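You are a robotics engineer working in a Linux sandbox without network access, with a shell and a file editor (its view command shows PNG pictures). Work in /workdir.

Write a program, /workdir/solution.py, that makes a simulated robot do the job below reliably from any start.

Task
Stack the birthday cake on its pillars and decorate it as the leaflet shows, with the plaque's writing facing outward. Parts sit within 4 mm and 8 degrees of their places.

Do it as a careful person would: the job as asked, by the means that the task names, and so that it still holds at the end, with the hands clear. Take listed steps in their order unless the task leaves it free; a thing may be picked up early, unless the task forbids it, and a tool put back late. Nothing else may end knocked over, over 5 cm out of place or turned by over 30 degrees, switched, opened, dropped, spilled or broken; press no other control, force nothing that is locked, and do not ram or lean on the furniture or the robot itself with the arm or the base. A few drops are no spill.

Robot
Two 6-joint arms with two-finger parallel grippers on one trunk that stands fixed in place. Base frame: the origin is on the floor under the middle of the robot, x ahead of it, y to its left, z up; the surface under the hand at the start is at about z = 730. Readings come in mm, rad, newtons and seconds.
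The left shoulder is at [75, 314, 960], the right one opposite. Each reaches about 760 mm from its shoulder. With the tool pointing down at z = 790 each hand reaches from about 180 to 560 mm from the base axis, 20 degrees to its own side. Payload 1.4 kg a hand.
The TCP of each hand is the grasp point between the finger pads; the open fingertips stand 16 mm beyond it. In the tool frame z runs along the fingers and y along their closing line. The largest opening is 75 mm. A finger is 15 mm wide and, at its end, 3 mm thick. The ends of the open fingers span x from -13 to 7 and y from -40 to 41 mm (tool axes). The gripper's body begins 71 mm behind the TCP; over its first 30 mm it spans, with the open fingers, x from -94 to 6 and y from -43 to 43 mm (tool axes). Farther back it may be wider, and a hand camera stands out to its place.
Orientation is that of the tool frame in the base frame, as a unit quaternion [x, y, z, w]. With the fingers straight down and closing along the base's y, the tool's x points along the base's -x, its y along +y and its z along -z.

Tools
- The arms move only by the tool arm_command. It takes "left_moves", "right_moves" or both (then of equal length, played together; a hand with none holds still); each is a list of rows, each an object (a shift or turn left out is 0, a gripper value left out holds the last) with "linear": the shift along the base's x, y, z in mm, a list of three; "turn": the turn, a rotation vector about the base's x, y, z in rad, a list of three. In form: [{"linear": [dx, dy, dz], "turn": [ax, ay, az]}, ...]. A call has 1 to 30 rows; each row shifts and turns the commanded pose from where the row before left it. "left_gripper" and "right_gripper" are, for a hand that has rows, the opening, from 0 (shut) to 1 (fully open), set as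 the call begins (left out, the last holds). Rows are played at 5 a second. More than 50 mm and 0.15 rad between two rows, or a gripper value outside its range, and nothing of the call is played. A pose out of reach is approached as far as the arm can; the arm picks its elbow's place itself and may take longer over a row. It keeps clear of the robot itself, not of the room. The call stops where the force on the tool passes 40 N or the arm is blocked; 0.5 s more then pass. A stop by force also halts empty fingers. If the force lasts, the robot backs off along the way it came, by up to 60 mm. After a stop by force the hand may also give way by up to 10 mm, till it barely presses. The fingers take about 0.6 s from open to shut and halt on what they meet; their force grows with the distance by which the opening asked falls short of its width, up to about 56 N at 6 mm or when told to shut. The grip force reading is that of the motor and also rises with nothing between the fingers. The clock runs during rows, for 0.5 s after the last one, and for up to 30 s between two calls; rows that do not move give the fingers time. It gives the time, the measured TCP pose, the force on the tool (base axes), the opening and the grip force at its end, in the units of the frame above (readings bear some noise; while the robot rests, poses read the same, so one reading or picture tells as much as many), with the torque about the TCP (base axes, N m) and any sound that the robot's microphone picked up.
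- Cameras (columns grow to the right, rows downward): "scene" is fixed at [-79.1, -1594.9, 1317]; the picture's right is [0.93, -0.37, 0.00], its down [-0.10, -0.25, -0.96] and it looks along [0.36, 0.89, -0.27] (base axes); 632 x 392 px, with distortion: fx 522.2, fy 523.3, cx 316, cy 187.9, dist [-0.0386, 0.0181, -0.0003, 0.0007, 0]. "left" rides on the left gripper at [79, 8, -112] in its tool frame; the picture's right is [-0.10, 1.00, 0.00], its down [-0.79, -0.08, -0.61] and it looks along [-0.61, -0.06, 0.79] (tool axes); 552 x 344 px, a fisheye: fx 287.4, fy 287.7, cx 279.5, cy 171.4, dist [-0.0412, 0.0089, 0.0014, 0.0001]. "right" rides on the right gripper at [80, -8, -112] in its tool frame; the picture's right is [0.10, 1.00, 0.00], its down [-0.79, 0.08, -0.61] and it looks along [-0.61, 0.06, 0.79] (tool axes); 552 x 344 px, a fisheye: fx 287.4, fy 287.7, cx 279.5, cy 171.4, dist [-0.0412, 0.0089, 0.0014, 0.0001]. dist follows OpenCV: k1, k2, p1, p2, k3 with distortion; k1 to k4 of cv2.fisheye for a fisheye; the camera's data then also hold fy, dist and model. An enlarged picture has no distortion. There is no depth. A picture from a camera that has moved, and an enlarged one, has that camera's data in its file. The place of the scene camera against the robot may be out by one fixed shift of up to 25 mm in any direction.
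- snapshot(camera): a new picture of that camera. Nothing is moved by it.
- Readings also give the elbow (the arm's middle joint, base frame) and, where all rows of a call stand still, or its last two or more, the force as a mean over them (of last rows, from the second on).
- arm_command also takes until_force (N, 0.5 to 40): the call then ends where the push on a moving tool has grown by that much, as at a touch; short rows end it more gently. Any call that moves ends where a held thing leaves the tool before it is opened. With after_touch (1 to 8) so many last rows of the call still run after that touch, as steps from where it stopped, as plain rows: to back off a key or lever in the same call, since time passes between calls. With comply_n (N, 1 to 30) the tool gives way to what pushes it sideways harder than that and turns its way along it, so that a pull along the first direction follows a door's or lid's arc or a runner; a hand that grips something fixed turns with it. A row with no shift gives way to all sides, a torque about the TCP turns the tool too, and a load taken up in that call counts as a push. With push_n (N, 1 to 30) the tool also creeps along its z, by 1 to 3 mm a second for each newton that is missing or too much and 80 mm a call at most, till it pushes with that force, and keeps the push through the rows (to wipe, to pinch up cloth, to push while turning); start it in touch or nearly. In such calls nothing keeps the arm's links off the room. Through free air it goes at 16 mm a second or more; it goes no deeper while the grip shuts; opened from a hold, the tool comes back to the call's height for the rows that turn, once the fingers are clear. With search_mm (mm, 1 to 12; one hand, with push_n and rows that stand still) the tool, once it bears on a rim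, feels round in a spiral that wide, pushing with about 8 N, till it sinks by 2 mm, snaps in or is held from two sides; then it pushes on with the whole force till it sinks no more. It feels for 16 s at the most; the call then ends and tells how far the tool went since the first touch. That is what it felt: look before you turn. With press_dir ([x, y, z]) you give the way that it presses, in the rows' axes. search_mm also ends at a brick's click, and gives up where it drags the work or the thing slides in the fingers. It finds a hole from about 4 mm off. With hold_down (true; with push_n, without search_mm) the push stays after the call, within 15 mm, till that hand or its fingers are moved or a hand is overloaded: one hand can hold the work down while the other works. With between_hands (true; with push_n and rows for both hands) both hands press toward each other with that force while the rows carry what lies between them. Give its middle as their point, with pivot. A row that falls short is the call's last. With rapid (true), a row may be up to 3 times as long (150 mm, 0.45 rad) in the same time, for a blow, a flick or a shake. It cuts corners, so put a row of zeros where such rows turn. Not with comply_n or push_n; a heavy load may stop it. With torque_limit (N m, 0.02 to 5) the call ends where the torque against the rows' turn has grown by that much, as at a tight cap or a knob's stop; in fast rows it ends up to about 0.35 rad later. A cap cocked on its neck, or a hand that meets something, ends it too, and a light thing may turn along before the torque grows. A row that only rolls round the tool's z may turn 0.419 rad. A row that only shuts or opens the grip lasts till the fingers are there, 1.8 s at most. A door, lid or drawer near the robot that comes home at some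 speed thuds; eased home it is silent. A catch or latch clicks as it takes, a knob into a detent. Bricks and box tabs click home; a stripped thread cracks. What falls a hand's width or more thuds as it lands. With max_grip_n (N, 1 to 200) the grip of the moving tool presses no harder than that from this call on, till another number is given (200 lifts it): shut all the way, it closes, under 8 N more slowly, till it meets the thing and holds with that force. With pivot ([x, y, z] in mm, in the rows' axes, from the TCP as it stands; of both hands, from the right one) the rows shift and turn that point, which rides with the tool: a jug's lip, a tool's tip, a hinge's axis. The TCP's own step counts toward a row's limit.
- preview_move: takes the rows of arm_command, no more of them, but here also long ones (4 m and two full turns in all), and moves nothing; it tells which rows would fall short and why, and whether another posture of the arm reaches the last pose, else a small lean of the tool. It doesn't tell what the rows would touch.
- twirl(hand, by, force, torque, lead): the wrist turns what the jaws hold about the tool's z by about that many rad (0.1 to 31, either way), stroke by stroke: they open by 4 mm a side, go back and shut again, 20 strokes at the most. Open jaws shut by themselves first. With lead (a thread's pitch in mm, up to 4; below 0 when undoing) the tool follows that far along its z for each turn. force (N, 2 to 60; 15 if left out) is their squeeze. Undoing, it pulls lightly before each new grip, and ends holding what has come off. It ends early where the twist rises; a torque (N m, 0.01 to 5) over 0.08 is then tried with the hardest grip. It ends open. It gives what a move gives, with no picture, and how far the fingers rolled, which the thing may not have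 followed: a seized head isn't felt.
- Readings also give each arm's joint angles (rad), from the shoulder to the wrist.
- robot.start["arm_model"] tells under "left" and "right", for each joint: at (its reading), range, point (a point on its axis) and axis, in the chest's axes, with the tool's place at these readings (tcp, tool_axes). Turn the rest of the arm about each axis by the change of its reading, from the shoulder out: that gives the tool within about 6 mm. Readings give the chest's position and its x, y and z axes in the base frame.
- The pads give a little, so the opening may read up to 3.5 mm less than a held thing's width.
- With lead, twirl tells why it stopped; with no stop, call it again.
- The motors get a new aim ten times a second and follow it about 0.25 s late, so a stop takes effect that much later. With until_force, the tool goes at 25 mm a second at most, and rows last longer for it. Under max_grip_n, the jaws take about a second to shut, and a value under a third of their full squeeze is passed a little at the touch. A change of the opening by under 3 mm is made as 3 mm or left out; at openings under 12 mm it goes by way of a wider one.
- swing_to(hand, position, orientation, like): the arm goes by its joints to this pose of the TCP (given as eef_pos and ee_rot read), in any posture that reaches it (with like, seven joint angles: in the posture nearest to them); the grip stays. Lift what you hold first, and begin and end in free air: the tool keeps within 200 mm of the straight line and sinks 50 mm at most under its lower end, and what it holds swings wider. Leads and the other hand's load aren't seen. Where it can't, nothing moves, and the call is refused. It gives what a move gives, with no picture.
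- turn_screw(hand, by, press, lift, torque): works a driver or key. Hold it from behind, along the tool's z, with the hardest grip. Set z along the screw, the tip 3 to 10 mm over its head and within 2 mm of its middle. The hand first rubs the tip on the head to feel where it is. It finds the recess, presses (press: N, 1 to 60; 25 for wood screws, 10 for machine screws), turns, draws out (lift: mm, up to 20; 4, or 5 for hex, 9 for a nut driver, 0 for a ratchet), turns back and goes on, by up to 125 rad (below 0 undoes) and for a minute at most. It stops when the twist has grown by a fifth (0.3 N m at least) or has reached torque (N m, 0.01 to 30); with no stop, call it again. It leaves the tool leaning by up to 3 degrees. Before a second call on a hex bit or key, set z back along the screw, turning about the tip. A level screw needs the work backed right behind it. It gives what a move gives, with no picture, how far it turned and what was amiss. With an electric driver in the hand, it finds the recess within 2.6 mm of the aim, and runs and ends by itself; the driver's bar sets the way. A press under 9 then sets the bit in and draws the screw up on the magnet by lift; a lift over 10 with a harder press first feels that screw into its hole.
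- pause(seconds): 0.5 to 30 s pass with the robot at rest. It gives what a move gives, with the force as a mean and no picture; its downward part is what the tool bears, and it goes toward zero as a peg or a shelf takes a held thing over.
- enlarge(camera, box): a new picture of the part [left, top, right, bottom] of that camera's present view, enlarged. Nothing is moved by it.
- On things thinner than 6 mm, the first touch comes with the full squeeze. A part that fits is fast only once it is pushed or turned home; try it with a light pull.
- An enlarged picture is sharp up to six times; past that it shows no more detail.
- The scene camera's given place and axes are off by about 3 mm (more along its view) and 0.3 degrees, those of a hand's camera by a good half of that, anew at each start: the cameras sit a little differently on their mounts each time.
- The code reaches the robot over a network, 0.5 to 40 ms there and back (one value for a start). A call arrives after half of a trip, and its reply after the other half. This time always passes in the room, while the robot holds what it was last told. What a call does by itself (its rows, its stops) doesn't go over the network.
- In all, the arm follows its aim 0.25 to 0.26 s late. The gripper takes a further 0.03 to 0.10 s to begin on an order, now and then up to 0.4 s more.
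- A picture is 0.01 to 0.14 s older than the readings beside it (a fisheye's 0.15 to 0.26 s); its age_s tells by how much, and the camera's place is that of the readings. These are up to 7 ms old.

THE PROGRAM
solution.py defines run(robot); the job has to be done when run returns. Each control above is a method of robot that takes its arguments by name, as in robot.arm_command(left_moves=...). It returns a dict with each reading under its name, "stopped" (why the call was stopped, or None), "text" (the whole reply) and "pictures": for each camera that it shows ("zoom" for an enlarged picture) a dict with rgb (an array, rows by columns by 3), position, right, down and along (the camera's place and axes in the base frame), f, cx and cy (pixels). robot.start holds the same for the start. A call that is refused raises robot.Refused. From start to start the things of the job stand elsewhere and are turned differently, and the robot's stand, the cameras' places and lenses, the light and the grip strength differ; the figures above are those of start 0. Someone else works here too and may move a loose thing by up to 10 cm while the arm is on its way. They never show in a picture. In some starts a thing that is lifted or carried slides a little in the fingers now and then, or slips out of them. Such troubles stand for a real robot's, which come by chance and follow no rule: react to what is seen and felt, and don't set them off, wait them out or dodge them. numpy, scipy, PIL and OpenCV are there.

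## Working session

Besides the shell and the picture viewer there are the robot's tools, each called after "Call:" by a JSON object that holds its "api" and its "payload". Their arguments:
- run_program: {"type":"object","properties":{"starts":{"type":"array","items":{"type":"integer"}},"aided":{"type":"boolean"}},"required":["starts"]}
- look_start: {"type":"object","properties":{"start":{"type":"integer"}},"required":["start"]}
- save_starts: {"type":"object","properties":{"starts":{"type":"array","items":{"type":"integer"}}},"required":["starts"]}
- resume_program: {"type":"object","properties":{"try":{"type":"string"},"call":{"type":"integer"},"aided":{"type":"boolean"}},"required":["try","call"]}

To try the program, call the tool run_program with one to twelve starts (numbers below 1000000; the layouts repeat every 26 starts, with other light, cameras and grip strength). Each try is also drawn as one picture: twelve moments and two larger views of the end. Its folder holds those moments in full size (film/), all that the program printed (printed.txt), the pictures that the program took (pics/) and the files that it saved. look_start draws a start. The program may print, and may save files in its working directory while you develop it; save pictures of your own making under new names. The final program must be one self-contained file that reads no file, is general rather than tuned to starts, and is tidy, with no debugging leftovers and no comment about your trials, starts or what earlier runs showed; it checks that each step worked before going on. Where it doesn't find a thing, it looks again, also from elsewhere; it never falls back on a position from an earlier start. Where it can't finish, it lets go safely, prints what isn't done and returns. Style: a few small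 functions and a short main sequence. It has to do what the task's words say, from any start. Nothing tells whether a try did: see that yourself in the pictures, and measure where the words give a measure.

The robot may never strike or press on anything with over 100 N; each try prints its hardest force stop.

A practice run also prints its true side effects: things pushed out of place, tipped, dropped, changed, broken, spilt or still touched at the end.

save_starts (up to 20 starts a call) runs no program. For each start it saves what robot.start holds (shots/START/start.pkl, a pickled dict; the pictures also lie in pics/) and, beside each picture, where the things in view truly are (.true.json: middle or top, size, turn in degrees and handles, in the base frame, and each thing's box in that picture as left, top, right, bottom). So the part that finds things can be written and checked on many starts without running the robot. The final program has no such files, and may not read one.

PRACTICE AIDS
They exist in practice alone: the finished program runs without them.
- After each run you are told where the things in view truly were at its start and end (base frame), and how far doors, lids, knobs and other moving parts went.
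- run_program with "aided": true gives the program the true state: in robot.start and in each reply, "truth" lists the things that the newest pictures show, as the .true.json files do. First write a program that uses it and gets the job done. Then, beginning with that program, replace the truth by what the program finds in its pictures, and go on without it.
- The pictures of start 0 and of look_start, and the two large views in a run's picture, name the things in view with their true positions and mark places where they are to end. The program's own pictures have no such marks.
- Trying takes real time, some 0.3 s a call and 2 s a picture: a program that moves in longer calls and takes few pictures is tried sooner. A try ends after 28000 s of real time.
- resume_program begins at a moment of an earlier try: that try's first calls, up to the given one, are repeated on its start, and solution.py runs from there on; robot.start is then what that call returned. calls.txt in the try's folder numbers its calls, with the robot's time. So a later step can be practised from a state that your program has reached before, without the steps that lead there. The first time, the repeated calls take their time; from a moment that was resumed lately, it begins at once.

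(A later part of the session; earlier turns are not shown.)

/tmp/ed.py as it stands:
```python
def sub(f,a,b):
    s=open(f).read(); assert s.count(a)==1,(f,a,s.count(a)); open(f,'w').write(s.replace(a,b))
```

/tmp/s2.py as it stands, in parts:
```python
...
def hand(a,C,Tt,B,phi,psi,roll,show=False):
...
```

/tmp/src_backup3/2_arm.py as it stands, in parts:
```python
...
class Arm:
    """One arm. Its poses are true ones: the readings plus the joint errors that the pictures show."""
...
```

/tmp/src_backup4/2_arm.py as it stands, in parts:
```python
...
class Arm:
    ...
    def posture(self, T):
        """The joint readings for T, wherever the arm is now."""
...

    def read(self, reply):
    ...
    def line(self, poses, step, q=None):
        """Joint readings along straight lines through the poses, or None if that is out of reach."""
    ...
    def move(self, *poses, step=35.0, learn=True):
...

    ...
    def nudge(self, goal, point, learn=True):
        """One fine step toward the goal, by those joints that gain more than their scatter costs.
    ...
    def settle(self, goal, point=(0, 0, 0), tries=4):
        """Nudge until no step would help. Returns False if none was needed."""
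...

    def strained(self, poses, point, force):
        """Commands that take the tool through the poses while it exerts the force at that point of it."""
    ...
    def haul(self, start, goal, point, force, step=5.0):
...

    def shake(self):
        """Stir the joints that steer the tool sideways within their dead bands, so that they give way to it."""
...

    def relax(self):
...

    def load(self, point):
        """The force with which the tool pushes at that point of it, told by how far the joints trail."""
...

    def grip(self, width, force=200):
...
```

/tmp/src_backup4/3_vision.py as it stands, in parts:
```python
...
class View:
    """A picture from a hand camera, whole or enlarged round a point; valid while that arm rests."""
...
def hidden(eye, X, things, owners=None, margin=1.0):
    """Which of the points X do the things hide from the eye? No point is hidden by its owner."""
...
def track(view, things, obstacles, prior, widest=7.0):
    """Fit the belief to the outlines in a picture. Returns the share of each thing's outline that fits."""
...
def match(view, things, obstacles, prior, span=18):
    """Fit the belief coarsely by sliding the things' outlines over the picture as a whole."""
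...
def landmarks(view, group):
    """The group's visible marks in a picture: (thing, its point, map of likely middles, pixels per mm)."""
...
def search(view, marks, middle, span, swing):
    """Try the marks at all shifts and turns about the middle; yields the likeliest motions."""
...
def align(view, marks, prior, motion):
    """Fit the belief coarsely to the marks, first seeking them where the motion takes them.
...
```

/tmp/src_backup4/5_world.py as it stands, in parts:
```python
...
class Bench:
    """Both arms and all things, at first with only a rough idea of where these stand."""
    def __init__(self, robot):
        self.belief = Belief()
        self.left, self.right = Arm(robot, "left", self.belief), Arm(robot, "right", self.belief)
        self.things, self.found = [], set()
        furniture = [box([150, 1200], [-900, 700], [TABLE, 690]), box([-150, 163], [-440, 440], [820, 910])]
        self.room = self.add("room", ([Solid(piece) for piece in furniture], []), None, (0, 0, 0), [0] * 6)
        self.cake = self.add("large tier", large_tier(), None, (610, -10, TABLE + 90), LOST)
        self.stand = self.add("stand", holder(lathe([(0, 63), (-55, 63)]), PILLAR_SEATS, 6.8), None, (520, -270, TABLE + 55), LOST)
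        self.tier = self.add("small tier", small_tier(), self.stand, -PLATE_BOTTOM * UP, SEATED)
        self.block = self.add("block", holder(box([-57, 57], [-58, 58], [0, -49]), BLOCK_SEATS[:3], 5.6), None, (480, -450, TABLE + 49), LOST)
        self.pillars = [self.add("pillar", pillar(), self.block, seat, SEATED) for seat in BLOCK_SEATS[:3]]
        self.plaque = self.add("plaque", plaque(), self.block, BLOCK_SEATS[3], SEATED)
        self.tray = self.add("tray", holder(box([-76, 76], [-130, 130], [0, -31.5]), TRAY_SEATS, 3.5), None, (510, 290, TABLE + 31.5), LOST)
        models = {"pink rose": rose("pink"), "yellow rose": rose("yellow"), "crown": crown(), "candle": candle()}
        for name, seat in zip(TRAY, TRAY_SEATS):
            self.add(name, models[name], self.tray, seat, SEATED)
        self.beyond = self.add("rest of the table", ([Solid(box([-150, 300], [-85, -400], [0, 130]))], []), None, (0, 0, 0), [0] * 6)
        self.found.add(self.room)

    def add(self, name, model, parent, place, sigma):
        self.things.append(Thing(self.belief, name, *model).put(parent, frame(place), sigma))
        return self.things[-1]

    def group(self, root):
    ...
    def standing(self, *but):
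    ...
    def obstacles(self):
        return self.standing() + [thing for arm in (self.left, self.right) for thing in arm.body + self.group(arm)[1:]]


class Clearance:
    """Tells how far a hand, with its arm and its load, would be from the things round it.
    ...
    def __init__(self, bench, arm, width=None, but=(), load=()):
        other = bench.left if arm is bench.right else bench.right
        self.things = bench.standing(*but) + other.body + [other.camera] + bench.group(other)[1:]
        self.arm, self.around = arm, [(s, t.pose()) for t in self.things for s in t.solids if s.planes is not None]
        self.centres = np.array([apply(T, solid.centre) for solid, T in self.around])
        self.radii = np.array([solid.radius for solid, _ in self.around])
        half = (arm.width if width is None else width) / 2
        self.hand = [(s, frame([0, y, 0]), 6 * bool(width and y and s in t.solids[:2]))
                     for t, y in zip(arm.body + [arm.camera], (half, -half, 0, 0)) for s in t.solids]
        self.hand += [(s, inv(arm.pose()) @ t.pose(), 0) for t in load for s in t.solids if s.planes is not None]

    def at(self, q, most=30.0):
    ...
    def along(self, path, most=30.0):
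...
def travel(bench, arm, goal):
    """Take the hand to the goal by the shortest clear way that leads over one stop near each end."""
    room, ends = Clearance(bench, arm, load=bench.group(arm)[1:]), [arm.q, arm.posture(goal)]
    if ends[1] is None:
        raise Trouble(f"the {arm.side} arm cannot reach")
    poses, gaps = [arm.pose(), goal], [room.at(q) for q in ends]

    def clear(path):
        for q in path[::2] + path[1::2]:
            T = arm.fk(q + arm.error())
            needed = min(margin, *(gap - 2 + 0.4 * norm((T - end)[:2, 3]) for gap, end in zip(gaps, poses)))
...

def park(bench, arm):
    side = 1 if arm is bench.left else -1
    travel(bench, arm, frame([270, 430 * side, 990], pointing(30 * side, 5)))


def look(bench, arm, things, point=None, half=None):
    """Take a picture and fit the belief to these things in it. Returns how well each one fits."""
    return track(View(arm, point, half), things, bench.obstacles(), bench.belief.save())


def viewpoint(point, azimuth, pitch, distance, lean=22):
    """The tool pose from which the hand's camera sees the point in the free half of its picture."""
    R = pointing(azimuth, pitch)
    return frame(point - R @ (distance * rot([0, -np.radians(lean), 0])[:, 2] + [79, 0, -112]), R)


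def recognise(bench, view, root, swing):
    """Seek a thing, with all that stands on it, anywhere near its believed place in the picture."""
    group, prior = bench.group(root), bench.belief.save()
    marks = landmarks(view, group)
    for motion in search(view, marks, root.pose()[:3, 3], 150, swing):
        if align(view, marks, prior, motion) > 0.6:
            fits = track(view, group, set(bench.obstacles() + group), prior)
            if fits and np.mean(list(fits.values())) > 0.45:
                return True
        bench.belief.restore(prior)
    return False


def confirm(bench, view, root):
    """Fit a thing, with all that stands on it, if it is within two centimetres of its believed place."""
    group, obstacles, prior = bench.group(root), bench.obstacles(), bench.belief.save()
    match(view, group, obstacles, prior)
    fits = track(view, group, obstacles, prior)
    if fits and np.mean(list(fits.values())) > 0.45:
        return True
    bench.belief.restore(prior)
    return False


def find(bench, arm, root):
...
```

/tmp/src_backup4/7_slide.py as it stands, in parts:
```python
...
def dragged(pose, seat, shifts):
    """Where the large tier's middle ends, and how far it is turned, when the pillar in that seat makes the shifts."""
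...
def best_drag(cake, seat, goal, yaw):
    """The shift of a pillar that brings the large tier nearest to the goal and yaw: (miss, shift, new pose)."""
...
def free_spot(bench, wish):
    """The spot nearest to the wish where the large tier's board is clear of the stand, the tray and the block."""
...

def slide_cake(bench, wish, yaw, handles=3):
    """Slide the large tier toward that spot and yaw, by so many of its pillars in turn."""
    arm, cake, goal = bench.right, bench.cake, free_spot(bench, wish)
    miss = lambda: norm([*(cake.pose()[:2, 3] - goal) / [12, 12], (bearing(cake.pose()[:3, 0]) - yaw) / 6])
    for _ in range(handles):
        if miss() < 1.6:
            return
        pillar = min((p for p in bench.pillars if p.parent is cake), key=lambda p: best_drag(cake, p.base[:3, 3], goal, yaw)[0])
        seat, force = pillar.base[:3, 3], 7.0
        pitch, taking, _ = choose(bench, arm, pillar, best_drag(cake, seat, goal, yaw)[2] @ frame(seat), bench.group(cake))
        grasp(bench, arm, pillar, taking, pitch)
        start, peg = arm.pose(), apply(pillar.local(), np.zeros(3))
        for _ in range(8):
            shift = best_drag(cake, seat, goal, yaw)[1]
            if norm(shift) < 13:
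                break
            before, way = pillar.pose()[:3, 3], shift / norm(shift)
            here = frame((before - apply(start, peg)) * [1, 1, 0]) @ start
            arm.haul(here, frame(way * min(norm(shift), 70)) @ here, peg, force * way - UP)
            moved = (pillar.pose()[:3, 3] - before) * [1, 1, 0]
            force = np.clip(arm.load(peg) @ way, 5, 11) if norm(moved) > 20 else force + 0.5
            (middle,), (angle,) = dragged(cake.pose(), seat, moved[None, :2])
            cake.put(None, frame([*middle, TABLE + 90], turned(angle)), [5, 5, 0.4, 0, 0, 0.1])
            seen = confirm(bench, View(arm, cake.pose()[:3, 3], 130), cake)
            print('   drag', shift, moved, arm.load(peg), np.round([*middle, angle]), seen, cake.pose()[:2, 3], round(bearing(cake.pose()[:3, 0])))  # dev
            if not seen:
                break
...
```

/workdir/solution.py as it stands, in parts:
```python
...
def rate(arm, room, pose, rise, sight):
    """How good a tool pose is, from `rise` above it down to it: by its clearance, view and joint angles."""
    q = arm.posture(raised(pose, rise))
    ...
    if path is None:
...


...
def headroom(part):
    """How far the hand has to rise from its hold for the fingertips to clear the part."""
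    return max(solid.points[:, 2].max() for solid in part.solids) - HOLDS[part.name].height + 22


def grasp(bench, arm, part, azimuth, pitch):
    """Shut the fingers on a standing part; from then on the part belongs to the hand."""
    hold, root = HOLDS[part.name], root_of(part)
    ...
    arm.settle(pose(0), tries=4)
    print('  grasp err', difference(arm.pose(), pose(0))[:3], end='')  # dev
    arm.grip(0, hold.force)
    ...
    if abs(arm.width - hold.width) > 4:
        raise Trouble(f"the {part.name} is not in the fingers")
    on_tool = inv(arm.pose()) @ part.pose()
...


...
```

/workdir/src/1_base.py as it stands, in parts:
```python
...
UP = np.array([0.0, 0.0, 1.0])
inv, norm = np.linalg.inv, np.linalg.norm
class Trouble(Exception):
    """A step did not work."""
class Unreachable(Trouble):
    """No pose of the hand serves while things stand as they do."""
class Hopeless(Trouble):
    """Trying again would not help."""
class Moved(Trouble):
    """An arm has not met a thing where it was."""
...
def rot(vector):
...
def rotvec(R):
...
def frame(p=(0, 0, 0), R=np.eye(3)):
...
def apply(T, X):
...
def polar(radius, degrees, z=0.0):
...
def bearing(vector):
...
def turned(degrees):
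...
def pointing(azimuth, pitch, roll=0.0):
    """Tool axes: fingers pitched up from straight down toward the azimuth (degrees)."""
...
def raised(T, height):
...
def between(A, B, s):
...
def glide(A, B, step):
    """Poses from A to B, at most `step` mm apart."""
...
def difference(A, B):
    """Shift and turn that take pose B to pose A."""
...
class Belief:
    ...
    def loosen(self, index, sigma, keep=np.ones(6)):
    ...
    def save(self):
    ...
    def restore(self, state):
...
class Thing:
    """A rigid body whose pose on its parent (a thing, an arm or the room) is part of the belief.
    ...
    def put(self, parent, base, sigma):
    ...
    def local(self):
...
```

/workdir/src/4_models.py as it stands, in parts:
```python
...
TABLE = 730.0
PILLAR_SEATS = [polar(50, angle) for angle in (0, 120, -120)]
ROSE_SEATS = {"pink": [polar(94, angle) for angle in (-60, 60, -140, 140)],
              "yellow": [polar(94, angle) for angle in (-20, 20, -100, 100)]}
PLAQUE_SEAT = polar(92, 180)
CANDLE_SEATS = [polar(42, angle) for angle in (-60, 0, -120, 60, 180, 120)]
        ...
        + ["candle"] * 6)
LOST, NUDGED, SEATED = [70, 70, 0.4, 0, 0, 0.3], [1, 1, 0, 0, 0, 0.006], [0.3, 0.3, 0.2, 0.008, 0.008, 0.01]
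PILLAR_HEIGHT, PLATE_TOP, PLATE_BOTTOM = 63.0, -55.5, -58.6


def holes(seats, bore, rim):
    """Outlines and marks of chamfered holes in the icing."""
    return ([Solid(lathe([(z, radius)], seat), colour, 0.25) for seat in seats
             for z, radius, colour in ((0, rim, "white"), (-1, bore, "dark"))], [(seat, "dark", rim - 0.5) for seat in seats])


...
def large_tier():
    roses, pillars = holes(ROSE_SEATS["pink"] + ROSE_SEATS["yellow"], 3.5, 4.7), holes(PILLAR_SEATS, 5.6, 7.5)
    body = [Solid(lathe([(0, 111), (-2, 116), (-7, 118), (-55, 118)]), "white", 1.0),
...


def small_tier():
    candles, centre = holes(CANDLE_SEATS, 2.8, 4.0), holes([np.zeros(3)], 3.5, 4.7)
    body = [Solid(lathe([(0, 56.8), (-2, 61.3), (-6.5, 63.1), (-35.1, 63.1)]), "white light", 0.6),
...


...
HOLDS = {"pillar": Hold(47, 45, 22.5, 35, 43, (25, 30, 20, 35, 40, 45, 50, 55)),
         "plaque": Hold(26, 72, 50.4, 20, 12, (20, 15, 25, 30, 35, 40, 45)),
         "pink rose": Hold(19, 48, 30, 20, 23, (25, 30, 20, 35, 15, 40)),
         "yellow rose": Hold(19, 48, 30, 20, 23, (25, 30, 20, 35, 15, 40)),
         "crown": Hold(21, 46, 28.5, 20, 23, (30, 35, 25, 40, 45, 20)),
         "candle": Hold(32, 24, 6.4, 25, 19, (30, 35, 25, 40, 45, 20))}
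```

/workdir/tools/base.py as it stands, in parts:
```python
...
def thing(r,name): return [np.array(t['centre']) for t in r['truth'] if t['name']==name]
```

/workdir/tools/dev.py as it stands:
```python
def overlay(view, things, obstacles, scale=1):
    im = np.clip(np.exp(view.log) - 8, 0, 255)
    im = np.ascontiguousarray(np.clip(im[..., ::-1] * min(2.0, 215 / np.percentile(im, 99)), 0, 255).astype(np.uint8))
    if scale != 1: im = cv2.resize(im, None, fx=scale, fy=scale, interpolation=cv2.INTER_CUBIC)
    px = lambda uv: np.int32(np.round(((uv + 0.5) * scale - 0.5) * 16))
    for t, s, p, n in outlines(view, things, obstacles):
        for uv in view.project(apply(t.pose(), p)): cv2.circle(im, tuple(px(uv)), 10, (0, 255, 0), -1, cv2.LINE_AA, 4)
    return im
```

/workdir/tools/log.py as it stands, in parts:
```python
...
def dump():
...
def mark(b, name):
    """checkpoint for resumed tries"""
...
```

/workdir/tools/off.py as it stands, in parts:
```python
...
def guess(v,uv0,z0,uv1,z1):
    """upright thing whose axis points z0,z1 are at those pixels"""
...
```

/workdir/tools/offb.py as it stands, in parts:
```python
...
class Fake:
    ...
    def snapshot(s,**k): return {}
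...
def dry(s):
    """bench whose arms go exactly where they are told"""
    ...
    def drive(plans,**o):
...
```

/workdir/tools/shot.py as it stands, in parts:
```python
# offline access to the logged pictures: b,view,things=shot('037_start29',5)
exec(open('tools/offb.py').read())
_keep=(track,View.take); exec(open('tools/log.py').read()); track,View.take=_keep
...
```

```bash
cd /workdir; cat > /tmp/e2.py <<'EOF'
exec(open('/tmp/ed.py').read())
sub('src/4_models.py','ROSE_SEATS["yellow"], 3.5, 4.7), holes(PILLAR_SEATS, 5.6, 7.5)','ROSE_SEATS["yellow"], 3.4, 5.5), holes(PILLAR_SEATS, 5.4, 7.5)')
sub('src/4_models.py','holes(CANDLE_SEATS, 2.8, 4.0), holes([np.zeros(3)], 3.5, 4.7)','holes(CANDLE_SEATS, 2.9, 5.0), holes([np.zeros(3)], 3.6, 5.5)')
sub('src/4_models.py','[(seat, "dark", rim - 0.5) for seat in seats]','[(seat, "dark", bore + 1) for seat in seats]')
sub('src/4_models.py','''LOST, NUDGED, SEATED = [70, 70, 0.4, 0, 0, 0.3], [1, 1, 0, 0, 0, 0.006], [0.3, 0.3, 0.2, 0.008, 0.008, 0.01]
PILLAR_HEIGHT, PLATE_TOP, PLATE_BOTTOM = 63.0, -55.5, -58.6
''','''PILLAR_HEIGHT, PLATE_TOP, PLATE_BOTTOM = 63.0, -55.5, -58.6

# How unsure a pose is (mm, rad): of a thing on the table, and of a part in a hole or between the pads.
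LOST, NUDGED = [70, 70, 0.4, 0, 0, 0.3], [1, 1, 0, 0, 0, 0.006]
SEATED = [0.3, 0.3, 0.2, 0.008, 0.008, 0.01]
HELD, CARRIED, SLID = [0.3, 0.1, 0.3, 0.004, 0.01, 0.004], [0.8, 0.3, 1.5, 0.02, 0.05, 0.02], [2.5, 0.3, 4, 0.02, 0.1, 0.02]
''')
sub('src/5_world.py','''        self.things, self.found = [], set()
''','''        self.things, self.found, self.homes = [], set(), {}
''')
sub('src/5_world.py','''        self.things.append(Thing(self.belief, name, *model).put(parent, frame(place), sigma))
        return self.things[-1]
''','''        thing = Thing(self.belief, name, *model).put(parent, frame(place), sigma)
        self.things.append(thing)
        if parent:
            self.homes[thing] = parent, np.array(place, float)
        return thing

    def other(self, arm):
        return self.left if arm is self.right else self.right

    def held(self, arm):
        return self.group(arm)[1:]

    def in_hand(self, arm):
        """What a picture can tell of the hand: its load, or else its fingertips where they are wide apart."""
        return self.held(arm) or arm.body[:2] * (arm.width > 43)
''')
sub('src/5_world.py','for thing in arm.body + self.group(arm)[1:]]','for thing in arm.body + self.held(arm)]')
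sub('src/5_world.py','''        other = bench.left if arm is bench.right else bench.right
        self.things = bench.standing(*but) + other.body + [other.camera] + bench.group(other)[1:]
''','''        other = bench.other(arm)
        self.things = bench.standing(*but) + other.body + [other.camera] + bench.held(other)
''')
sub('src/5_world.py','Clearance(bench, arm, load=bench.group(arm)[1:]), [arm.q','Clearance(bench, arm, load=bench.held(arm)), [arm.q')
s=open('src/5_world.py').read(); k=s.index('def park(')
s=s[:k]+'''def park(bench, arm):
    side = 1 if arm is bench.left else -1
    pose = frame([270, 430 * side, 990], pointing(30 * side, 5))
    if norm((pose - arm.pose())[:3, 3]) > 100:
        travel(bench, arm, pose)


def root_of(thing):
    return root_of(thing.parent) if isinstance(thing.parent, Thing) else thing


def watch(bench, arm, thing, point, half):
    """Take a close picture of the thing, of what stands with it and of the hand. Returns how well each one fits."""
    for part in bench.held(arm):
        bench.belief.loosen(part.index, HELD)
    view = View(arm, point, half)
    return track(view, bench.group(root_of(thing)) + bench.in_hand(arm), bench.obstacles(), bench.belief.save())


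def viewpoint(point, azimuth, pitch, distance, lean=22):
    """The tool pose from which the hand's camera sees the point in the free half of its picture."""
    R = pointing(azimuth, pitch)
    return frame(point - R @ (distance * rot([0, -np.radians(lean), 0])[:, 2] + [79, 0, -112]), R)


def recognise(bench, view, root):
    """Seek a thing, with all that stands on it, anywhere near its believed place in the picture."""
    group, prior = bench.group(root), bench.belief.save()
    marks = landmarks(view, group)
    for motion in search(view, marks, root.pose()[:3, 3], 150, 0.63 if root in (bench.tray, bench.block) else 0.42):
        if align(view, marks, prior, motion) > 0.6:
            fits = track(view, group, set(bench.obstacles() + group), prior)
            if fits and np.mean(list(fits.values())) > 0.45:
                return True
        bench.belief.restore(prior)
    return False


def find(bench, arm, root):
    """Find a thing afresh, looking from one place after another."""
    park(bench, bench.other(arm))
    root.put(None, root.pose(), LOST)
    middle = root.pose()[:3, 3]
    for shift, side in itertools.product(([0, 0, 0], [-90, 0, 0], [80, 0, 0], [0, 90, 0], [0, -90, 0]), (0, 25)):
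        azimuth = arm.azimuth(middle + shift) + (side if arm is bench.left else -side)
        poses = [viewpoint(middle + shift, azimuth, pitch, distance) for distance in (400, 320) for pitch in (15, 25, 35, 5)]
        for pose in [pose for pose in poses if arm.posture(pose) is not None][:1]:
            travel(bench, arm, pose)
            view = View(arm)
            track(view, bench.in_hand(arm), arm.body, bench.belief.save())
            if recognise(bench, view, root):
                bench.found.add(root)
                return
    raise Hopeless(f"the {root.name} was not found")


def confirm(bench, view, root):
    """Make sure that a thing, with all that stands on it, is within two centimetres of its believed place."""
    group, obstacles, prior = bench.group(root), bench.obstacles(), bench.belief.save()
    match(view, group, obstacles, prior)
    fits = track(view, group, obstacles, prior)
    if not fits or np.mean(list(fits.values())) < 0.45:
        bench.belief.restore(prior)
        raise Moved(view.arm, root)


def approach(bench, arm, thing, pose):
    """Go to a pose near the thing and see that it still stands there. Returns that picture."""
    travel(bench, arm, pose)
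    bench.belief.loosen(root_of(thing).index, NUDGED)
    view = View(arm, apply(arm.pose(), 40 * UP), 110)
    confirm(bench, view, root_of(thing))
    return view
'''
open('src/5_world.py','w').write(s)
EOF
python3 /tmp/e2.py
cat > src/6_parts.py <<'EOF'


# ---------------------------------------------------------------- placing parts

def rate(arm, room, pose, rise, sight):
    """How good a tool pose is, from `rise` above it down to it: by its clearance, view and joint angles."""
    q = arm.posture(raised(pose, rise))
    path = None if q is None else arm.line([pose], 25, q)
    if path is None:
        return -np.inf
    eye, spots = apply(pose, [80, 0, -112]), sight + np.outer([0, 12, 24], UP)
    blind = sum(hidden(eye, spots, room.things, margin=margin).sum() for margin in (2.0, 7.0))
    stretched = max(0, 1 - min(q[2], path[-1][2])) + max(0, q[3] - 1.25)
    twisted = abs(path[-1][5]) + 2 * abs(path[-1][4] - np.pi / 2)
    gap = room.along([q] + path, 12.0)
    return min(gap, 4 * gap - 9) - blind - 20 * stretched - twisted


def choose(bench, arm, part, place, along=()):
    """The hand's pitch and its azimuths for taking the part, unless it has it, and for having it at the place.

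    Where things go `along` with the part, the hand keeps its azimuth.
    """
    hold, best = HOLDS[part.name], (-np.inf,)
    ends, pitches = [(place, Clearance(bench, arm, hold.opening, but=[part, *along]))], hold.pitches
    if part.parent is arm:
        pitches = [np.degrees(np.arctan2(-part.local()[0, 2], -part.local()[2, 2]))]
    else:
        ends.insert(0, (part.pose(), Clearance(bench, arm, hold.opening, but=[part])))
    azimuths = [[bearing(T[:3, 0])] if part is bench.plaque else arm.azimuth((place if along else T)[:3, 3]) + np.arange(-75, 76, 15)
                for T, _ in ends]
    for rank, pitch in enumerate(pitches):
        scores = np.array([[rate(arm, room, frame(T[:3, 3] + UP * hold.height, pointing(azimuth, pitch)), hold.pin + 25, T[:3, 3] + UP * 4)
                            for azimuth in angles] for (T, room), angles in zip(ends, azimuths)])
        first, last = [scores.min(0).argmax()] * 2 if along else scores.argmax(1)[[0, -1]]
        best = max(best, (min(scores[0, first], scores[-1, last]) - 0.4 * rank, pitch, azimuths[0][first], azimuths[-1][last]))
        if best[0] > 7:
            break
    print('  choose', part.name, np.round(best, 1))  # dev
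    if best[0] < -6:
        raise Unreachable(f"there is no way to bring the {part.name} to its place")
    return best[1:]


def headroom(part):
    """How far the hand has to rise from its hold for the fingertips to clear the part."""
    return max(solid.points[:, 2].max() for solid in part.solids) - HOLDS[part.name].height + 22


def gripped(arm, part):
    return abs(arm.width - HOLDS[part.name].width) < 4


def grasp(bench, arm, part, azimuth, pitch):
    """Shut the fingers on a standing part; from then on the part belongs to the hand."""
    hold = HOLDS[part.name]
    pose = lambda height: frame(apply(part.pose(), UP * hold.height) + UP * height, pointing(azimuth, pitch))
    arm.grip(hold.opening)
    approach(bench, arm, part, pose(headroom(part) + 25))
    for height, aim, step, tries in ((headroom(part), headroom(part), 10, 1), (4, 0, 8, 4)):
        arm.move(pose(height), step=step)
        fits = watch(bench, arm, part, pose(0)[:3, 3], 55)
        print(' fit', round(fits.get(part, 0), 2), end='')  # dev
        if fits.get(part, 0) < 0.3:
            raise Trouble(f"the {part.name} is not to be seen")
        arm.settle(pose(aim), tries=tries)
    print('  grasp err', difference(arm.pose(), pose(0))[:3], end='')  # dev
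    arm.grip(0, hold.force)
    arm.grip(0, hold.force)
    print(' width', arm.width, 'cam', bench.belief.x[arm.camera.index][:3])  # dev
    if not gripped(arm, part):
        arm.grip(hold.opening)
        raise Trouble(f"the {part.name} is not in the fingers")
    on_tool = inv(arm.pose()) @ part.pose() @ frame(R=turned(azimuth - bearing(part.pose()[:3, 0])))
    on_tool[1, 3] -= apply(on_tool, UP * hold.height)[1]
    part.put(arm, on_tool, [0.7, 0.3, 0.7, 0.01, 0.02, 0.02])


def draw_out(arm, part):
    start, pin = arm.pose(), HOLDS[part.name].pin
    arm.move(raised(start, pin + 4), step=4, learn=False)
    arm.move(raised(start, pin + 25), step=12)


def refit(bench, view, part):
    """Fit the held part in a picture; it may have slid or swung between the pads."""
    belief, obstacles, base, start = bench.belief, bench.obstacles(), part.base, part.local()
    pivot, state = apply(start, UP * HOLDS[part.name].height), belief.save()
    belief.loosen(part.index, CARRIED)
    guesses = [(track(view, [part], obstacles, belief.save()).get(part, 0) + 0.12, base, belief.save())]
    for angle in (0, 0.25, -0.25, 0.5, -0.5):
        belief.restore(state)
        part.put(view.arm, frame(pivot, rot([0, angle, 0])) @ frame(-pivot) @ start, SLID)
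        prior = belief.save()
        match(view, [part], obstacles, prior, 12)
        guesses.append((track(view, [part], obstacles, prior).get(part, 0), part.base, belief.save()))
    fit, part.base, state = max(guesses, key=lambda guess: guess[0])
    belief.restore(state)
    print('  refit', np.round([100 * g[0] for g in guesses]), difference(part.local(), start) * [1, 1, 1, 57, 57, 57])  # dev
    if fit < 0.35:
        raise Trouble(f"the {part.name} is not to be seen in the fingers")


class Insertion:
    """A held part on its way into a hole."""

    def __init__(self, bench, arm, part, support, seat, azimuth):
        self.bench, self.arm, self.part, self.support, self.seat, self.azimuth = bench, arm, part, support, seat, azimuth
        self.pin = HOLDS[part.name].pin

    def hole(self):
        return apply(self.support.pose(), self.seat)

    def tip(self):
        """The pin's tip in the tool frame."""
        return apply(self.part.local(), -UP * self.pin)

    def miss(self):
        return apply(self.arm.pose(), self.tip()) - self.hole()

    def pose(self, height, way=UP):
        """The tool pose that has the part upright with the pin's tip so high over the hole."""
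        azimuth = bearing(self.support.pose()[:3, 0]) if self.part is self.bench.plaque else self.azimuth
        return frame(self.hole() + way * height + UP * self.pin, turned(azimuth)) @ inv(self.part.local())

    def sight(self):
        root = root_of(self.support)
        self.bench.belief.loosen(root.index, [0.4, 0.4, 0, 0, 0, 0])
        fits = watch(self.bench, self.arm, root, self.hole() + UP * 12, 50)
        print(' fits', round(fits.get(self.part, 0), 2), round(fits.get(self.support, 0), 2), end='')  # dev
        if fits.get(self.part, 0) < 0.3 or fits.get(self.support, 1) < 0.3:
            raise Trouble(f"the {self.part.name} or its hole is not where it should be")

    def line_up(self):
        """Hover over the hole until the pictures agree, then dip the tip into it."""
        arm, slant = self.arm, self.arm.slant(self.hole())
        arm.move(self.pose(9, slant), step=8)
        for _ in range(4):
            self.sight()
            before = self.miss()
            print('   hover', (before - slant * before[2])[:2], round(before[2], 1), end='')  # dev
            arm.settle(self.pose(np.clip(before[2], 4, 8), slant), self.tip())
            print(' ->', (self.miss() - slant * self.miss()[2])[:2], round(self.miss()[2], 1))  # dev
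            if norm(self.miss() - before) < 2.5:
                break
        arm.nudge(self.pose(-3, slant), self.tip(), learn=False)

    def lower(self, depth, force, step):
        self.arm.haul(self.arm.pose(), self.pose(-depth), self.tip(), -force * UP, step)

    def enter(self):
        print('   in', self.miss(), end='')  # dev
        self.lower(10, 1.5, 3)
        print(self.miss(), end='')  # dev
        if self.miss()[2] > -6.5:
            self.arm.shake()
            print(' shaken', self.miss(), end='')  # dev
        self.bench.belief.loosen(self.arm.drift, self.arm.DRIFT / 2)
        self.bench.belief.loosen(self.part.index, CARRIED)
        self.sight()
        print(' seen', self.miss(), np.degrees(self.part.pose()[:2, 2]), end='')  # dev
        if self.miss()[2] > -5 or norm(self.miss()[:2]) > 4:
            raise Trouble(f"the {self.part.name} does not find its hole")

    def push_home(self):
        self.lower(self.pin, 2, 4)
        print('   down', self.miss() + UP * self.pin, end='')  # dev
        for _ in range(3):
            self.lower(self.pin, 5, 5)
            print('   pushed', self.miss() + UP * self.pin, self.arm.load(self.tip()))  # dev
            if self.miss()[2] + self.pin < 3.5 and norm(self.miss()[:2]) < 7:
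                return
            self.arm.shake()
        raise Trouble(f"the {self.part.name} does not go home")


def let_go(bench, arm, part, support, seat):
    """Open the fingers, lift the hand off and see that the part sits in its place."""
    arm.relax()
    arm.grip(HOLDS[part.name].opening)
    spin = bearing((inv(support.pose()) @ part.pose())[:3, 0]) * (part is not bench.plaque)
    part.put(support, frame(seat, turned(spin)), [0.3, 0.3, 1.5, 0.025, 0.025, 0.02])
    arm.move(raised(arm.pose(), headroom(part) + 8), step=8)
    fits = watch(bench, arm, part, apply(part.pose(), UP * 15), 60)
    print('  left', round(fits.get(part, 0), 2), bench.belief.x[part.index][:3], np.degrees(bench.belief.x[part.index][3:]))  # dev
    if fits.get(part, 0) < 0.35:
        find(bench, arm, root_of(part))
        if watch(bench, arm, part, apply(part.pose(), UP * 15), 60).get(part, 1) < 0.3:
            part.put(None, part.pose(), LOST)
            raise Hopeless(f"the {part.name} does not sit in its place")


def set_in(bench, arm, part, support, seat, azimuth):
    insertion = Insertion(bench, arm, part, support, seat, azimuth)
    refit(bench, approach(bench, arm, support, insertion.pose(25)), part)
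    insertion.line_up()
    insertion.enter()
    insertion.push_home()
    let_go(bench, arm, part, support, seat)


def transfer(bench, arm, name, support, seat):
    """Fill the seat with the part in the hand, or else with the nearest free one of that name."""
    if any(thing.parent is support and norm(thing.base[:3, 3] - seat) < 1 for thing in bench.things):
        return
    free = bench.held(arm) or [thing for thing in bench.things if thing.name == name and thing.parent in (bench.block, bench.tray)]
    if not free:
        raise Hopeless(f"no {name} is left")
    park(bench, bench.other(arm))
    part = min(free, key=lambda thing: norm(thing.pose()[:3, 3] - arm.points[0]))
    pitch, taking, setting = choose(bench, arm, part, support.pose() @ frame(seat))
    if part.parent is not arm:
        grasp(bench, arm, part, taking, pitch)
        draw_out(arm, part)
    set_in(bench, arm, part, support, seat, setting)


def put_back(bench, arm):
    """Return the part in the hand, if there is one, to where it came from."""
    for part in bench.held(arm):
        holder, seat = bench.homes[part]
        set_in(bench, arm, part, holder, seat, choose(bench, arm, part, holder.pose() @ frame(seat))[2])


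def withdraw(bench, arm):
    """Lift the hand clear after a mishap. A part that has left its fingers is looked for where it came from."""
    for part in bench.held(arm):
        if not gripped(arm, part):
            part.put(bench.homes[part][0], frame(bench.homes[part][1]), SEATED)
    room = Clearance(bench, arm, load=bench.held(arm))
    with contextlib.suppress(Trouble):
        for _ in range(6):
            if room.at(arm.q) < 10:
                arm.move(raised(arm.pose(), 15), step=4, learn=False)
EOF
```

```text
(no output)
```

```bash
cd /workdir; python3 - <<'EOF'
s=open('src/7_slide.py').read(); k=s.index('def slide_cake(')
s=s[:k]+'''def drag(bench, arm, pillar, seat, goal, yaw):
    """Draw the large tier along by the pillar in the hand, stretch by stretch."""
    cake, start, peg, force = bench.cake, arm.pose(), pillar.local()[:3, 3], 7.0
    for _ in range(8):
        shift = best_drag(cake, seat, goal, yaw)[1]
        if norm(shift) < 13:
            return
        before, way = pillar.pose()[:3, 3], shift / norm(shift)
        here = frame((before - apply(start, peg)) * [1, 1, 0]) @ start
        try:
            arm.haul(here, frame(way * min(norm(shift), 70)) @ here, peg, force * way - UP)
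        finally:
            moved = (pillar.pose()[:3, 3] - before) * [1, 1, 0]
            (middle,), (angle,) = dragged(cake.pose(), seat, moved[None, :2])
            cake.put(None, frame([*middle, TABLE + 90], turned(angle)), [5, 5, 0.4, 0, 0, 0.1])
        force = np.clip(arm.load(peg) @ way, 5, 11) if norm(moved) > 20 else force + 0.5
        confirm(bench, View(arm, cake.pose()[:3, 3], 130), cake)
        print('   drag', shift, moved, arm.load(peg), np.round([*middle, angle]), cake.pose()[:2, 3], round(bearing(cake.pose()[:3, 0])))  # dev


def slide_cake(bench, wish, yaw, handles=3):
    """Slide the large tier toward that spot and yaw, by so many of its pillars in turn."""
    arm, cake, goal = bench.right, bench.cake, free_spot(bench, wish)
    pillars = [pillar for pillar in bench.pillars if pillar.parent is cake and bench.tier.parent is not cake]
    for _ in range(handles if pillars else 0):
        if norm([*(cake.pose()[:2, 3] - goal) / 12, (bearing(cake.pose()[:3, 0]) - yaw) / 6]) < 1.6:
            return
        put_back(bench, arm)
        park(bench, bench.left)
        pillar = min(pillars, key=lambda pillar: best_drag(cake, pillar.base[:3, 3], goal, yaw)[0])
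        seat = pillar.base[:3, 3]
        pitch, taking, _ = choose(bench, arm, pillar, best_drag(cake, seat, goal, yaw)[2] @ frame(seat), bench.group(cake))
        grasp(bench, arm, pillar, taking, pitch)
        try:
            drag(bench, arm, pillar, seat, goal, yaw)
        finally:
            let_go(bench, arm, pillar, cake, seat)


def shove(bench, thing, goal, force):
    """Draw the stand to the goal, with the open fingers cupped round the top edge of it or of the tier on it."""
    arm, stand, point = bench.right, bench.stand, np.array([5, 0, 1.0])
    way = lambda: (np.r_[goal, 0] - thing.pose()[:3, 3]) * [1, 1, 0]

    def stride():
        """The next stretch of the way, bent round the large tier."""
        step = way() * min(1, 60 / norm(way()))
        radial = (thing.pose()[:3, 3] + step - bench.cake.pose()[:3, 3]) * [1, 1, 0]
        return step + radial * max(0, 215 / norm(radial) - 1)

    def pose(gap, pitch, skew):
        away = bearing(-stride()) + skew
        return frame(thing.pose()[:3, 3] + polar(50.5 + gap, away, -3), pointing(away, pitch)) @ frame(-point)

    def merit(pitch, skew):
        ends = pose(10, pitch, skew), frame(way()) @ pose(0, pitch, skew)
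        return min(rate(arm, room, T, 30, T[:3, 3]) for T in ends) - pitch / 10 - skew ** 2 / 100

    if norm(way()) < 16:
        return
    park(bench, bench.left)
    arm.grip(70)
    room = Clearance(bench, arm, but=[thing, stand])
    lean = max(itertools.product(range(10, 50, 5), (0, 12, -12, 24, -24)), key=lambda lean: merit(*lean))
    approach(bench, arm, thing, raised(pose(10, *lean), 30))
    arm.move(pose(8, *lean), step=8)
    watch(bench, arm, stand, thing.pose()[:3, 3], 90)
    for _ in range(8):
        if norm(way()) < 12:
            break
        start, ahead = pose(0, *lean), stride() / norm(stride())
        poses = glide(arm.pose(), start, 2) + glide(start, frame(stride()) @ start, 5)
        drive({arm: arm.strained(poses, point, force * (ahead - UP * np.tan(np.radians(lean[0]))))})
        moved = (apply(arm.pose(), point) - apply(start, point)) * [1, 1, 0]
        stand.put(None, frame(moved) @ stand.pose(), [4, 4, 0.3, 0, 0, 0.06])
        confirm(bench, View(arm, thing.pose()[:3, 3], 90), stand)
        print('   shove', lean, moved, arm.load(point), stand.pose()[:2, 3], round(bearing(stand.pose()[:3, 0])))  # dev
    arm.relax()
    arm.move(frame(-10 * arm.pose()[:3, 0] * [1, 1, 0] + 5 * UP) @ arm.pose(), raised(arm.pose(), 45), step=8)
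    if norm(way()) > 25:
        raise Trouble("the stand does not follow the hand")
'''
open('src/7_slide.py','w').write(s)
EOF
cat > src/8_tier.py <<'EOF'


# ---------------------------------------------------------------- carrying the small tier

class Slot:
    """A hand turned on its side. The plate's rim lies on its lower finger, and the upper one keeps it there.

    The fingers never shut on the plate, as they would crush it.
    """

    GAP, SLOPE, SQUEEZE = 14.0, 30, 2.2

    def __init__(self, arm, angle, roll, swing, weight):
        R = pointing(angle + 180, 90 - self.SLOPE, roll)
        lower = -np.sign(R[2, 1])
        self.arm, self.outward, self.weight, self.engaged = arm, polar(1, angle), weight, False
        self.point = np.array([-2, lower * self.GAP / 2, 7])
        self.on_tier = frame(polar(84, angle, PLATE_BOTTOM), rot(-lower * R[:, 1] * np.radians(swing)) @ R) @ frame(-self.point)

    def pose(self, tier, out):
        return frame(tier.pose()[:3, 3] + out * self.outward) @ self.on_tier

    def contact(self):
        return apply(self.arm.pose(), self.point)

    def holds(self, tier):
        """Is the lower finger's tip under the plate?"""
        tip = apply(inv(tier.pose()) @ self.arm.pose(), [1.5, self.point[1], 14.6])
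        print('   tip', self.arm.side, round(norm(tip[:2]), 1), round(tip[2] - PLATE_BOTTOM, 1), end='')  # dev
        return norm(tip[:2]) < 82 and tip[2] < PLATE_BOTTOM + 2

    def enter(self, bench):
        arm, tier = self.arm, bench.tier
        arm.grip(24)
        approach(bench, arm, tier, self.pose(tier, 45))
        self.engaged = True
        for out in (22, 10, 2):
            arm.move(self.pose(tier, out), step=5)
            fits = watch(bench, arm, tier, self.contact() - 30 * self.outward, 70)
            print('   slot', arm.side, out, difference(arm.pose(), self.pose(tier, out))[:3], round(fits.get(tier, 0), 2), end='')  # dev
            if fits.get(tier, 0) < 0.5:
                raise Trouble("the small tier is not where it should be")
            arm.settle(self.pose(tier, out), self.point)
            print(' ->', difference(arm.pose(), self.pose(tier, out))[:3])  # dev
        arm.grip(self.GAP)

    def plan(self, contact, turn, steps, share):
        """Commands that bring the rim's place to that point, with the hand turned by so many degrees."""
        goal = frame(contact, turned(turn) @ self.on_tier[:3, :3]) @ frame(-self.point)
        poses = [between(self.arm.pose(), goal, s) for s in np.linspace(0, 1, steps)]
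        return self.arm.strained(poses, self.point, share[0] * self.weight * UP - share[1] * self.SQUEEZE * turned(turn) @ self.outward)

    def loosen(self):
        self.arm.relax()
        self.arm.grip(22)

    def leave(self):
        self.arm.move(frame(40 * self.outward) @ self.arm.pose(), step=5)


def bear(bench, slots, goal, step=6.0, share=(1, 1), learn=True):
    """Carry the small tier on both hands to the goal, then look where it is.

    `share` is the part of its weight that the hands bear, and of their push toward each other.
    """
    tier = bench.tier
    before = np.array([slot.contact() for slot in slots])
    aims = apply(goal @ inv(tier.pose()), before)
    turn = bearing(aims[0] - aims[1]) - bearing(slots[0].outward)
    steps = max(4, int(norm(aims - before, axis=1).max() / step) + 2)
    try:
        drive({slot.arm: slot.plan(aim, turn, steps, share) for slot, aim in zip(slots, aims)})
    finally:
        after = np.array([slot.contact() for slot in slots])
        old, new = (ends[0] - ends[1] for ends in (before, after))
        motion = frame(after.mean(0), rot(np.cross(old, new) / norm(old) / norm(new))) @ frame(-before.mean(0))
        tier.put(None, motion @ tier.pose(), [4, 4, 4, 0.03, 0.03, 0.005])
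    print('  bear', (after - aims).round(1).tolist(), 'gap', round(norm(new), 1), 'load', [slot.arm.load(slot.point).round(1).tolist() for slot in slots])  # dev
    fits = []
    for slot, aim, reached in zip(slots, aims, after):
        slot.weight = np.clip(slot.weight + learn * 0.05 * (aim - reached)[2], 1.5, 4.5)
        view, prior, obstacles = View(slot.arm, tier.pose()[:3, 3] - 50 * UP, 130), bench.belief.save(), bench.obstacles()
        match(view, [tier], obstacles, prior, 9)
        fits.append(track(view, [tier] + bench.group(bench.cake), obstacles, prior).get(tier, 0))
    print(np.round(100 * np.array(fits)), tier.pose()[:3, 3], np.degrees(rotvec(tier.pose()[:3, :3])), [slot.holds(tier) for slot in slots])  # dev
    if max(fits) < 0.4:
        raise Hopeless("the small tier is no longer on the hands")


def rest_on(bench, support, seat):
    bench.found.discard(bench.tier)
    bench.tier.put(support, frame(seat), [1.2, 1.2, 0.5, 0.005, 0.005, 0.02])


def take_up(bench, slots):
    """Lift the small tier a little, its studs still in the stand, and set it down again unless both hands have it."""
    tier, start = bench.tier, bench.tier.pose()
    bench.found.add(tier.put(None, start, NUDGED))
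    for height, share in ((0, 0.3), (10, 1)):
        bear(bench, slots, raised(start, height), 3, (share, 1), learn=height > 0)
        if not all(slot.holds(tier) for slot in slots):
            bear(bench, slots, start, 3, (0, 0.4), learn=False)
            rest_on(bench, bench.stand, bench.homes[tier][1])
            raise Trouble("a finger is not under the small tier's plate")
    bear(bench, slots, raised(start, 25), 3)


def land(bench, slots, support, seat):
    """Carry the small tier over to the support and lower its studs into their sockets."""
    tier = bench.tier
    place = lambda height: raised(support.pose() @ frame(seat), height)
    studs = lambda: apply(tier.pose() - place(0), np.array(PILLAR_SEATS) - 74 * UP)
    bear(bench, slots, raised(frame(tier.pose()[:3, 3], turned(bearing(tier.pose()[:3, 0]))), max(0, 38 - studs()[:, 2].mean())))
    bear(bench, slots, raised(between(tier.pose(), place(38), 0.5), max(0, studs()[:, 2].mean() - 38) / 2))
    bear(bench, slots, place(38))
    for _ in range(4):
        for _ in range(4):
            bear(bench, slots, place(22), 3, learn=False)
            print('   studs', studs().round(1).tolist())  # dev
            if norm(studs()[:, :2], axis=1).max() < 2:
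                break
        bear(bench, slots, place(4), 3, learn=False)
        print('   studs', studs().round(1).tolist())  # dev
        if studs()[:, 2].max() < 10:
            bear(bench, slots, place(-1), 3, (0, 0.4), learn=False)
            print('   studs', studs().round(1).tolist())  # dev
            return rest_on(bench, support, seat)
    raise Trouble("the small tier's studs do not find their sockets")


def stack(bench):
    """Lift the small tier off its stand with both hands and set it on the pillars, or else back on the stand."""
    tier, slots = bench.tier, [Slot(bench.right, -76, 90, -22, 2.5), Slot(bench.left, 104, -90, -15, 3.3)]
    try:
        for slot in slots:
            slot.enter(bench)
        take_up(bench, slots)
        land(bench, slots, bench.cake, UP * (PILLAR_HEIGHT - PLATE_BOTTOM))
    except Trouble as trouble:
        if tier.parent is None and not isinstance(trouble, Hopeless):
            land(bench, slots, *bench.homes[tier])
        raise
    finally:
        for action in (Slot.loosen, Slot.leave):
            for slot in slots:
                with contextlib.suppress(Trouble):
                    if slot.engaged:
                        action(slot)
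    fits = [watch(bench, slot.arm, tier, tier.pose()[:3, 3] - 60 * UP, 130).get(tier, 0) for slot in slots]
    print('  stacked', np.round(100 * np.array(fits)), bench.belief.x[tier.index] * [1, 1, 1, 57, 57, 57])  # dev
    if max(fits) < 0.5:
        raise Hopeless("the small tier does not sit on the pillars")
EOF
cat > src/9_main.py <<'EOF'


# ---------------------------------------------------------------- the job
# The large tier stands beyond the reach of the hands, so it is slid to where each step can be done: (spot, yaw).

FOR_PILLARS, FOR_ROSES, FOR_PLAQUE = ([430, -35], 0), ([350, -20], -3), ([435, -35], 0)
FOR_STACKING, STAND_BESIDE = [312, -65], [205, -73]


def survey(bench):
    for arm, things in ((bench.left, (bench.tray, bench.cake)), (bench.right, (bench.cake, bench.stand, bench.block))):
        for thing in things:
            find(bench, arm, thing)
    bench.beyond.base = frame([450, bench.block.pose()[1, 3], TABLE])
    bench.found.add(bench.beyond)


def set_part(bench, arm, name, support, seat, station=None):
    """Set a part into its seat; if that is out of reach, slide the large tier to the station for the next try."""
    try:
        transfer(bench, arm, name, support, seat)
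    except Unreachable:
        if station:
            slide_cake(bench, *station)
        raise


def draw_nearer(bench, pillars):
    """Slide the large tier nearer by the pillars that it has so far; one pillar alone turns it as well."""
    x, y = bench.cake.pose()[:2, 3]
    slide_cake(bench, *[([x - 75, y], -15, 1), ([x - 75, (y - 35) / 2], 0, 1), FOR_ROSES][pillars - 1])


def set_tier(bench):
    """Bring both tiers to where the two hands reach them together, and stack them."""
    slide_cake(bench, FOR_STACKING, bearing(bench.tier.pose()[:3, 0]))
    bench.homes.setdefault(bench.stand, (None, bench.stand.pose()[:3, 3]))
    shove(bench, bench.tier, bench.cake.pose()[:2, 3] + STAND_BESIDE, 3.5)
    stack(bench)


def return_stand(bench):
    find(bench, bench.right, bench.stand)
    shove(bench, bench.stand, bench.homes[bench.stand][1][:2], 1.0)


def leaflet(bench):
    """The steps in order: what each one is, whether later ones depend on it, and how it is done."""
    left, right, cake, tier = bench.left, bench.right, bench.cake, bench.tier
    yield "finding the things", True, survey, ()
    for number, seat in enumerate(PILLAR_SEATS[::-1], 1):
        yield f"pillar {number}", True, set_part, (right, "pillar", cake, seat, FOR_PILLARS)
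        yield f"drawing the cake nearer by pillar {number}", False, draw_nearer, (number,)
    for colour, seats in ROSE_SEATS.items():
        for number, seat in enumerate(seats, 1):
            yield f"{colour} rose {number}", False, set_part, (left, f"{colour} rose", cake, seat, FOR_ROSES)
    yield "the plaque", False, set_part, (right, "plaque", cake, PLAQUE_SEAT, FOR_PLAQUE)
    yield "the small tier", True, set_tier, ()
    yield "the crown", False, set_part, (left, "crown", tier, np.zeros(3))
    for number, seat in enumerate(CANDLE_SEATS, 1):
        yield f"candle {number}", False, set_part, (left, "candle", tier, seat)
    yield "putting the stand back", False, return_stand, ()


def persist(bench, step, *args, tries=7):
    """Do a step. After a mishap the hands withdraw, what has been moved is sought, and the step is taken up again."""
    for left in reversed(range(tries)):
        try:
            return step(bench, *args)
        except Trouble as trouble:
            print('TROUBLE', repr(trouble))  # dev
            withdraw(bench, bench.left)
            withdraw(bench, bench.right)
            if isinstance(trouble, Hopeless) or not left:
                raise
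            if isinstance(trouble, Moved):
                find(bench, trouble.arm, trouble.thing)


def clear_hands(bench):
    """Put back what a hand still holds, open both hands and take them away."""
    for arm in (bench.left, bench.right):
        with contextlib.suppress(Trouble):
            persist(bench, put_back, arm, tries=3)
        with contextlib.suppress(Trouble):
            for part in bench.held(arm):
                arm.grip(HOLDS[part.name].opening)
                part.put(None, part.pose(), LOST)
            persist(bench, park, arm, tries=3)


def run(robot):
    bench, blocked = Bench(robot), False
    for words, needed, step, args in leaflet(bench):
        try:
            if blocked:
                raise Hopeless("an earlier step is missing")
            persist(bench, step, *args)
        except Trouble as trouble:
            print(f"Not done: {words}: {trouble}")
            blocked = blocked or needed
            clear_hands(bench)
    clear_hands(bench)
EOF
cat > /tmp/run9.py <<'EOF'
def tr(bench):
    t=bench.left.robot.snapshot(camera='scene').get('truth',[]); print('  TRUE',[(x['name'][:5],x['centre'],x['yaw']+90) for x in t if 'tier' in x['name']])
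_leaflet=leaflet
def leaflet(bench):
    go='FROM' not in globals()
    for item in _leaflet(bench):
        if go:
            print('STEP',item[0]); yield item; mark(bench,item[0].replace(' ','_'))
            if item[0].replace(' ','_')==globals().get('UNTIL'): return
        go=go or item[0].replace(' ','_')==FROM
_run=run
def run(robot):
    global Bench
    import traceback
    if 'STATE' in globals():
        b=restore(robot); Bench=lambda r:b
    try: _run(robot)
    except Exception as e: traceback.print_exc(file=__import__('sys').stdout); print('CRASH',repr(e))
    finally: dump(); print('\n'*4100+'END')
EOF
cp /tmp/run9.py tools/run9.py
cat > tools/dry1.py <<'EOF'
exec(open('tools/offb.py').read())
import sys
exec(open('src/9_main.py').read())
b=dry(int(sys.argv[1])); 
g=Arm.grip
def grip(s,w,f=200):
    g(s,w,f)
    if w==0: s.width=HOLDS[CUR[0]].width
Arm.grip=grip
CUR=['pillar']; _g=grasp
def grasp(b,a,p,*k): CUR[0]=p.name; _g(b,a,p,*k)
class Ones(dict):
    def get(s,k,d=0): return 1.0
SHOTS=[]; Bench=lambda r:b; dump=lambda:0; mark=lambda b,n:0; match=lambda *a:0; track=lambda *a:Ones(); refit=lambda *a:0
b.found={b.room}
exec(open('tools/run9.py').read().replace("'\\n'*4100+","")); t=time.time(); run(b.left.robot); print(time.time()-t, b.left.robot.time+b.right.robot.time)
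EOF
(python3 tools/dry1.py 18 > /tmp/dry18.txt 2>&1 &); python3 tools/dry1.py 3 > /tmp/dry3.txt 2>&1; grep -n "STEP\|TROUBLE\|Not done\|CRASH\|choose\|shove\|Error" /tmp/dry3.txt | cut -c1-150 | head -90; tail -3 /tmp/dry3.txt
```

```text
1:STEP finding the things
2:STEP pillar 1
3:  choose pillar [  8.5  35.  -24.7  22.3]
8:STEP drawing the cake nearer by pillar 1
9:  choose pillar [ 8.3 35.  27.1 27.1]
14:STEP pillar 2
15:  choose pillar [  7.2  30.  -30.   33.7]
20:STEP drawing the cake nearer by pillar 2
21:  choose pillar [10.6 35.  39.2 39.2]
26:STEP pillar 3
27:  choose pillar [  8.6  25.  -21.9  30.6]
32:STEP drawing the cake nearer by pillar 3
33:  choose pillar [ 8.2 25.  23.4 23.4]
38:  choose pillar [12.  25.  50.5 50.5]
42:STEP pink rose 1
43:  choose pink rose [  8.9  25.   -2.9 -48.7]
48:STEP pink rose 2
49:  choose pink rose [  8.9  25.   10.2 -34.2]
54:STEP pink rose 3
55:  choose pink rose [   6.1   20.    -2.7 -134. ]
60:STEP pink rose 4
61:  choose pink rose [  6.8  15.    9.1 -19.1]
66:STEP yellow rose 1
67:  choose yellow rose [  4.6  20.    3.7 -11.7]
72:STEP yellow rose 2
73:  choose yellow rose [ 6.4 15.  -9.5  8.9]
78:STEP yellow rose 3
79:  choose yellow rose [  5.2  15.  -15.9 -40.2]
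84:STEP yellow rose 4
85:  choose yellow rose [  7.   25.    3.2 -98.8]
90:STEP the plaque
91:  choose plaque [10.3 15.   0.   2.1]
96:STEP the small tier
97:  choose pillar [12.  25.  41.3 41.3]
101:   shove (35, 12) [-17.63  57.34   0.  ] [ 0.04 -0.2  -0.01] [ 546.37 -235.66] -4
102:   shove (35, 12) [-17.62  57.35   0.  ] [ 0.06 -0.2  -0.01] [ 528.74 -178.31] -4
103:   shove (35, 12) [-13.21  43.04   0.  ] [ 0.07 -0.19 -0.  ] [ 515.53 -135.27] -4
132:STEP the crown
133:  choose crown [ 10.4  30.   -8.7 -55.3]
138:STEP candle 1
139:  choose candle [  9.3  30.  -14.5 -26. ]
144:STEP candle 2
145:  choose candle [ 11.5  30.   -2.6 -36.3]
150:STEP candle 3
151:  choose candle [ 11.5  30.    2.8 -45.2]
156:STEP candle 4
157:  choose candle [ 12.   30.   -8.  -50.1]
162:STEP candle 5
163:  choose candle [ 11.5  30.    8.2 -59.9]
168:STEP candle 6
169:  choose candle [ 12.   30.  -13.2 -54.5]
174:STEP putting the stand back
175:   shove (15, 0) [ 17.6  -57.36   0.  ] [-0.04  0.11 -0.  ] [ 533.13 -192.63] -4
176:   shove (15, 0) [ 17.61 -57.36  -0.  ] [-0.02  0.12 -0.  ] [ 550.75 -249.98] -4
177:   shove (15, 0) [ 13.23 -43.02  -0.  ] [-0.01  0.12 -0.  ] [ 563.97 -293.01] -4
   shove (15, 0) [ 13.23 -43.02  -0.  ] [-0.01  0.12 -0.  ] [ 563.97 -293.01] -4
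END
84.20939660072327 1043.900000000001
```

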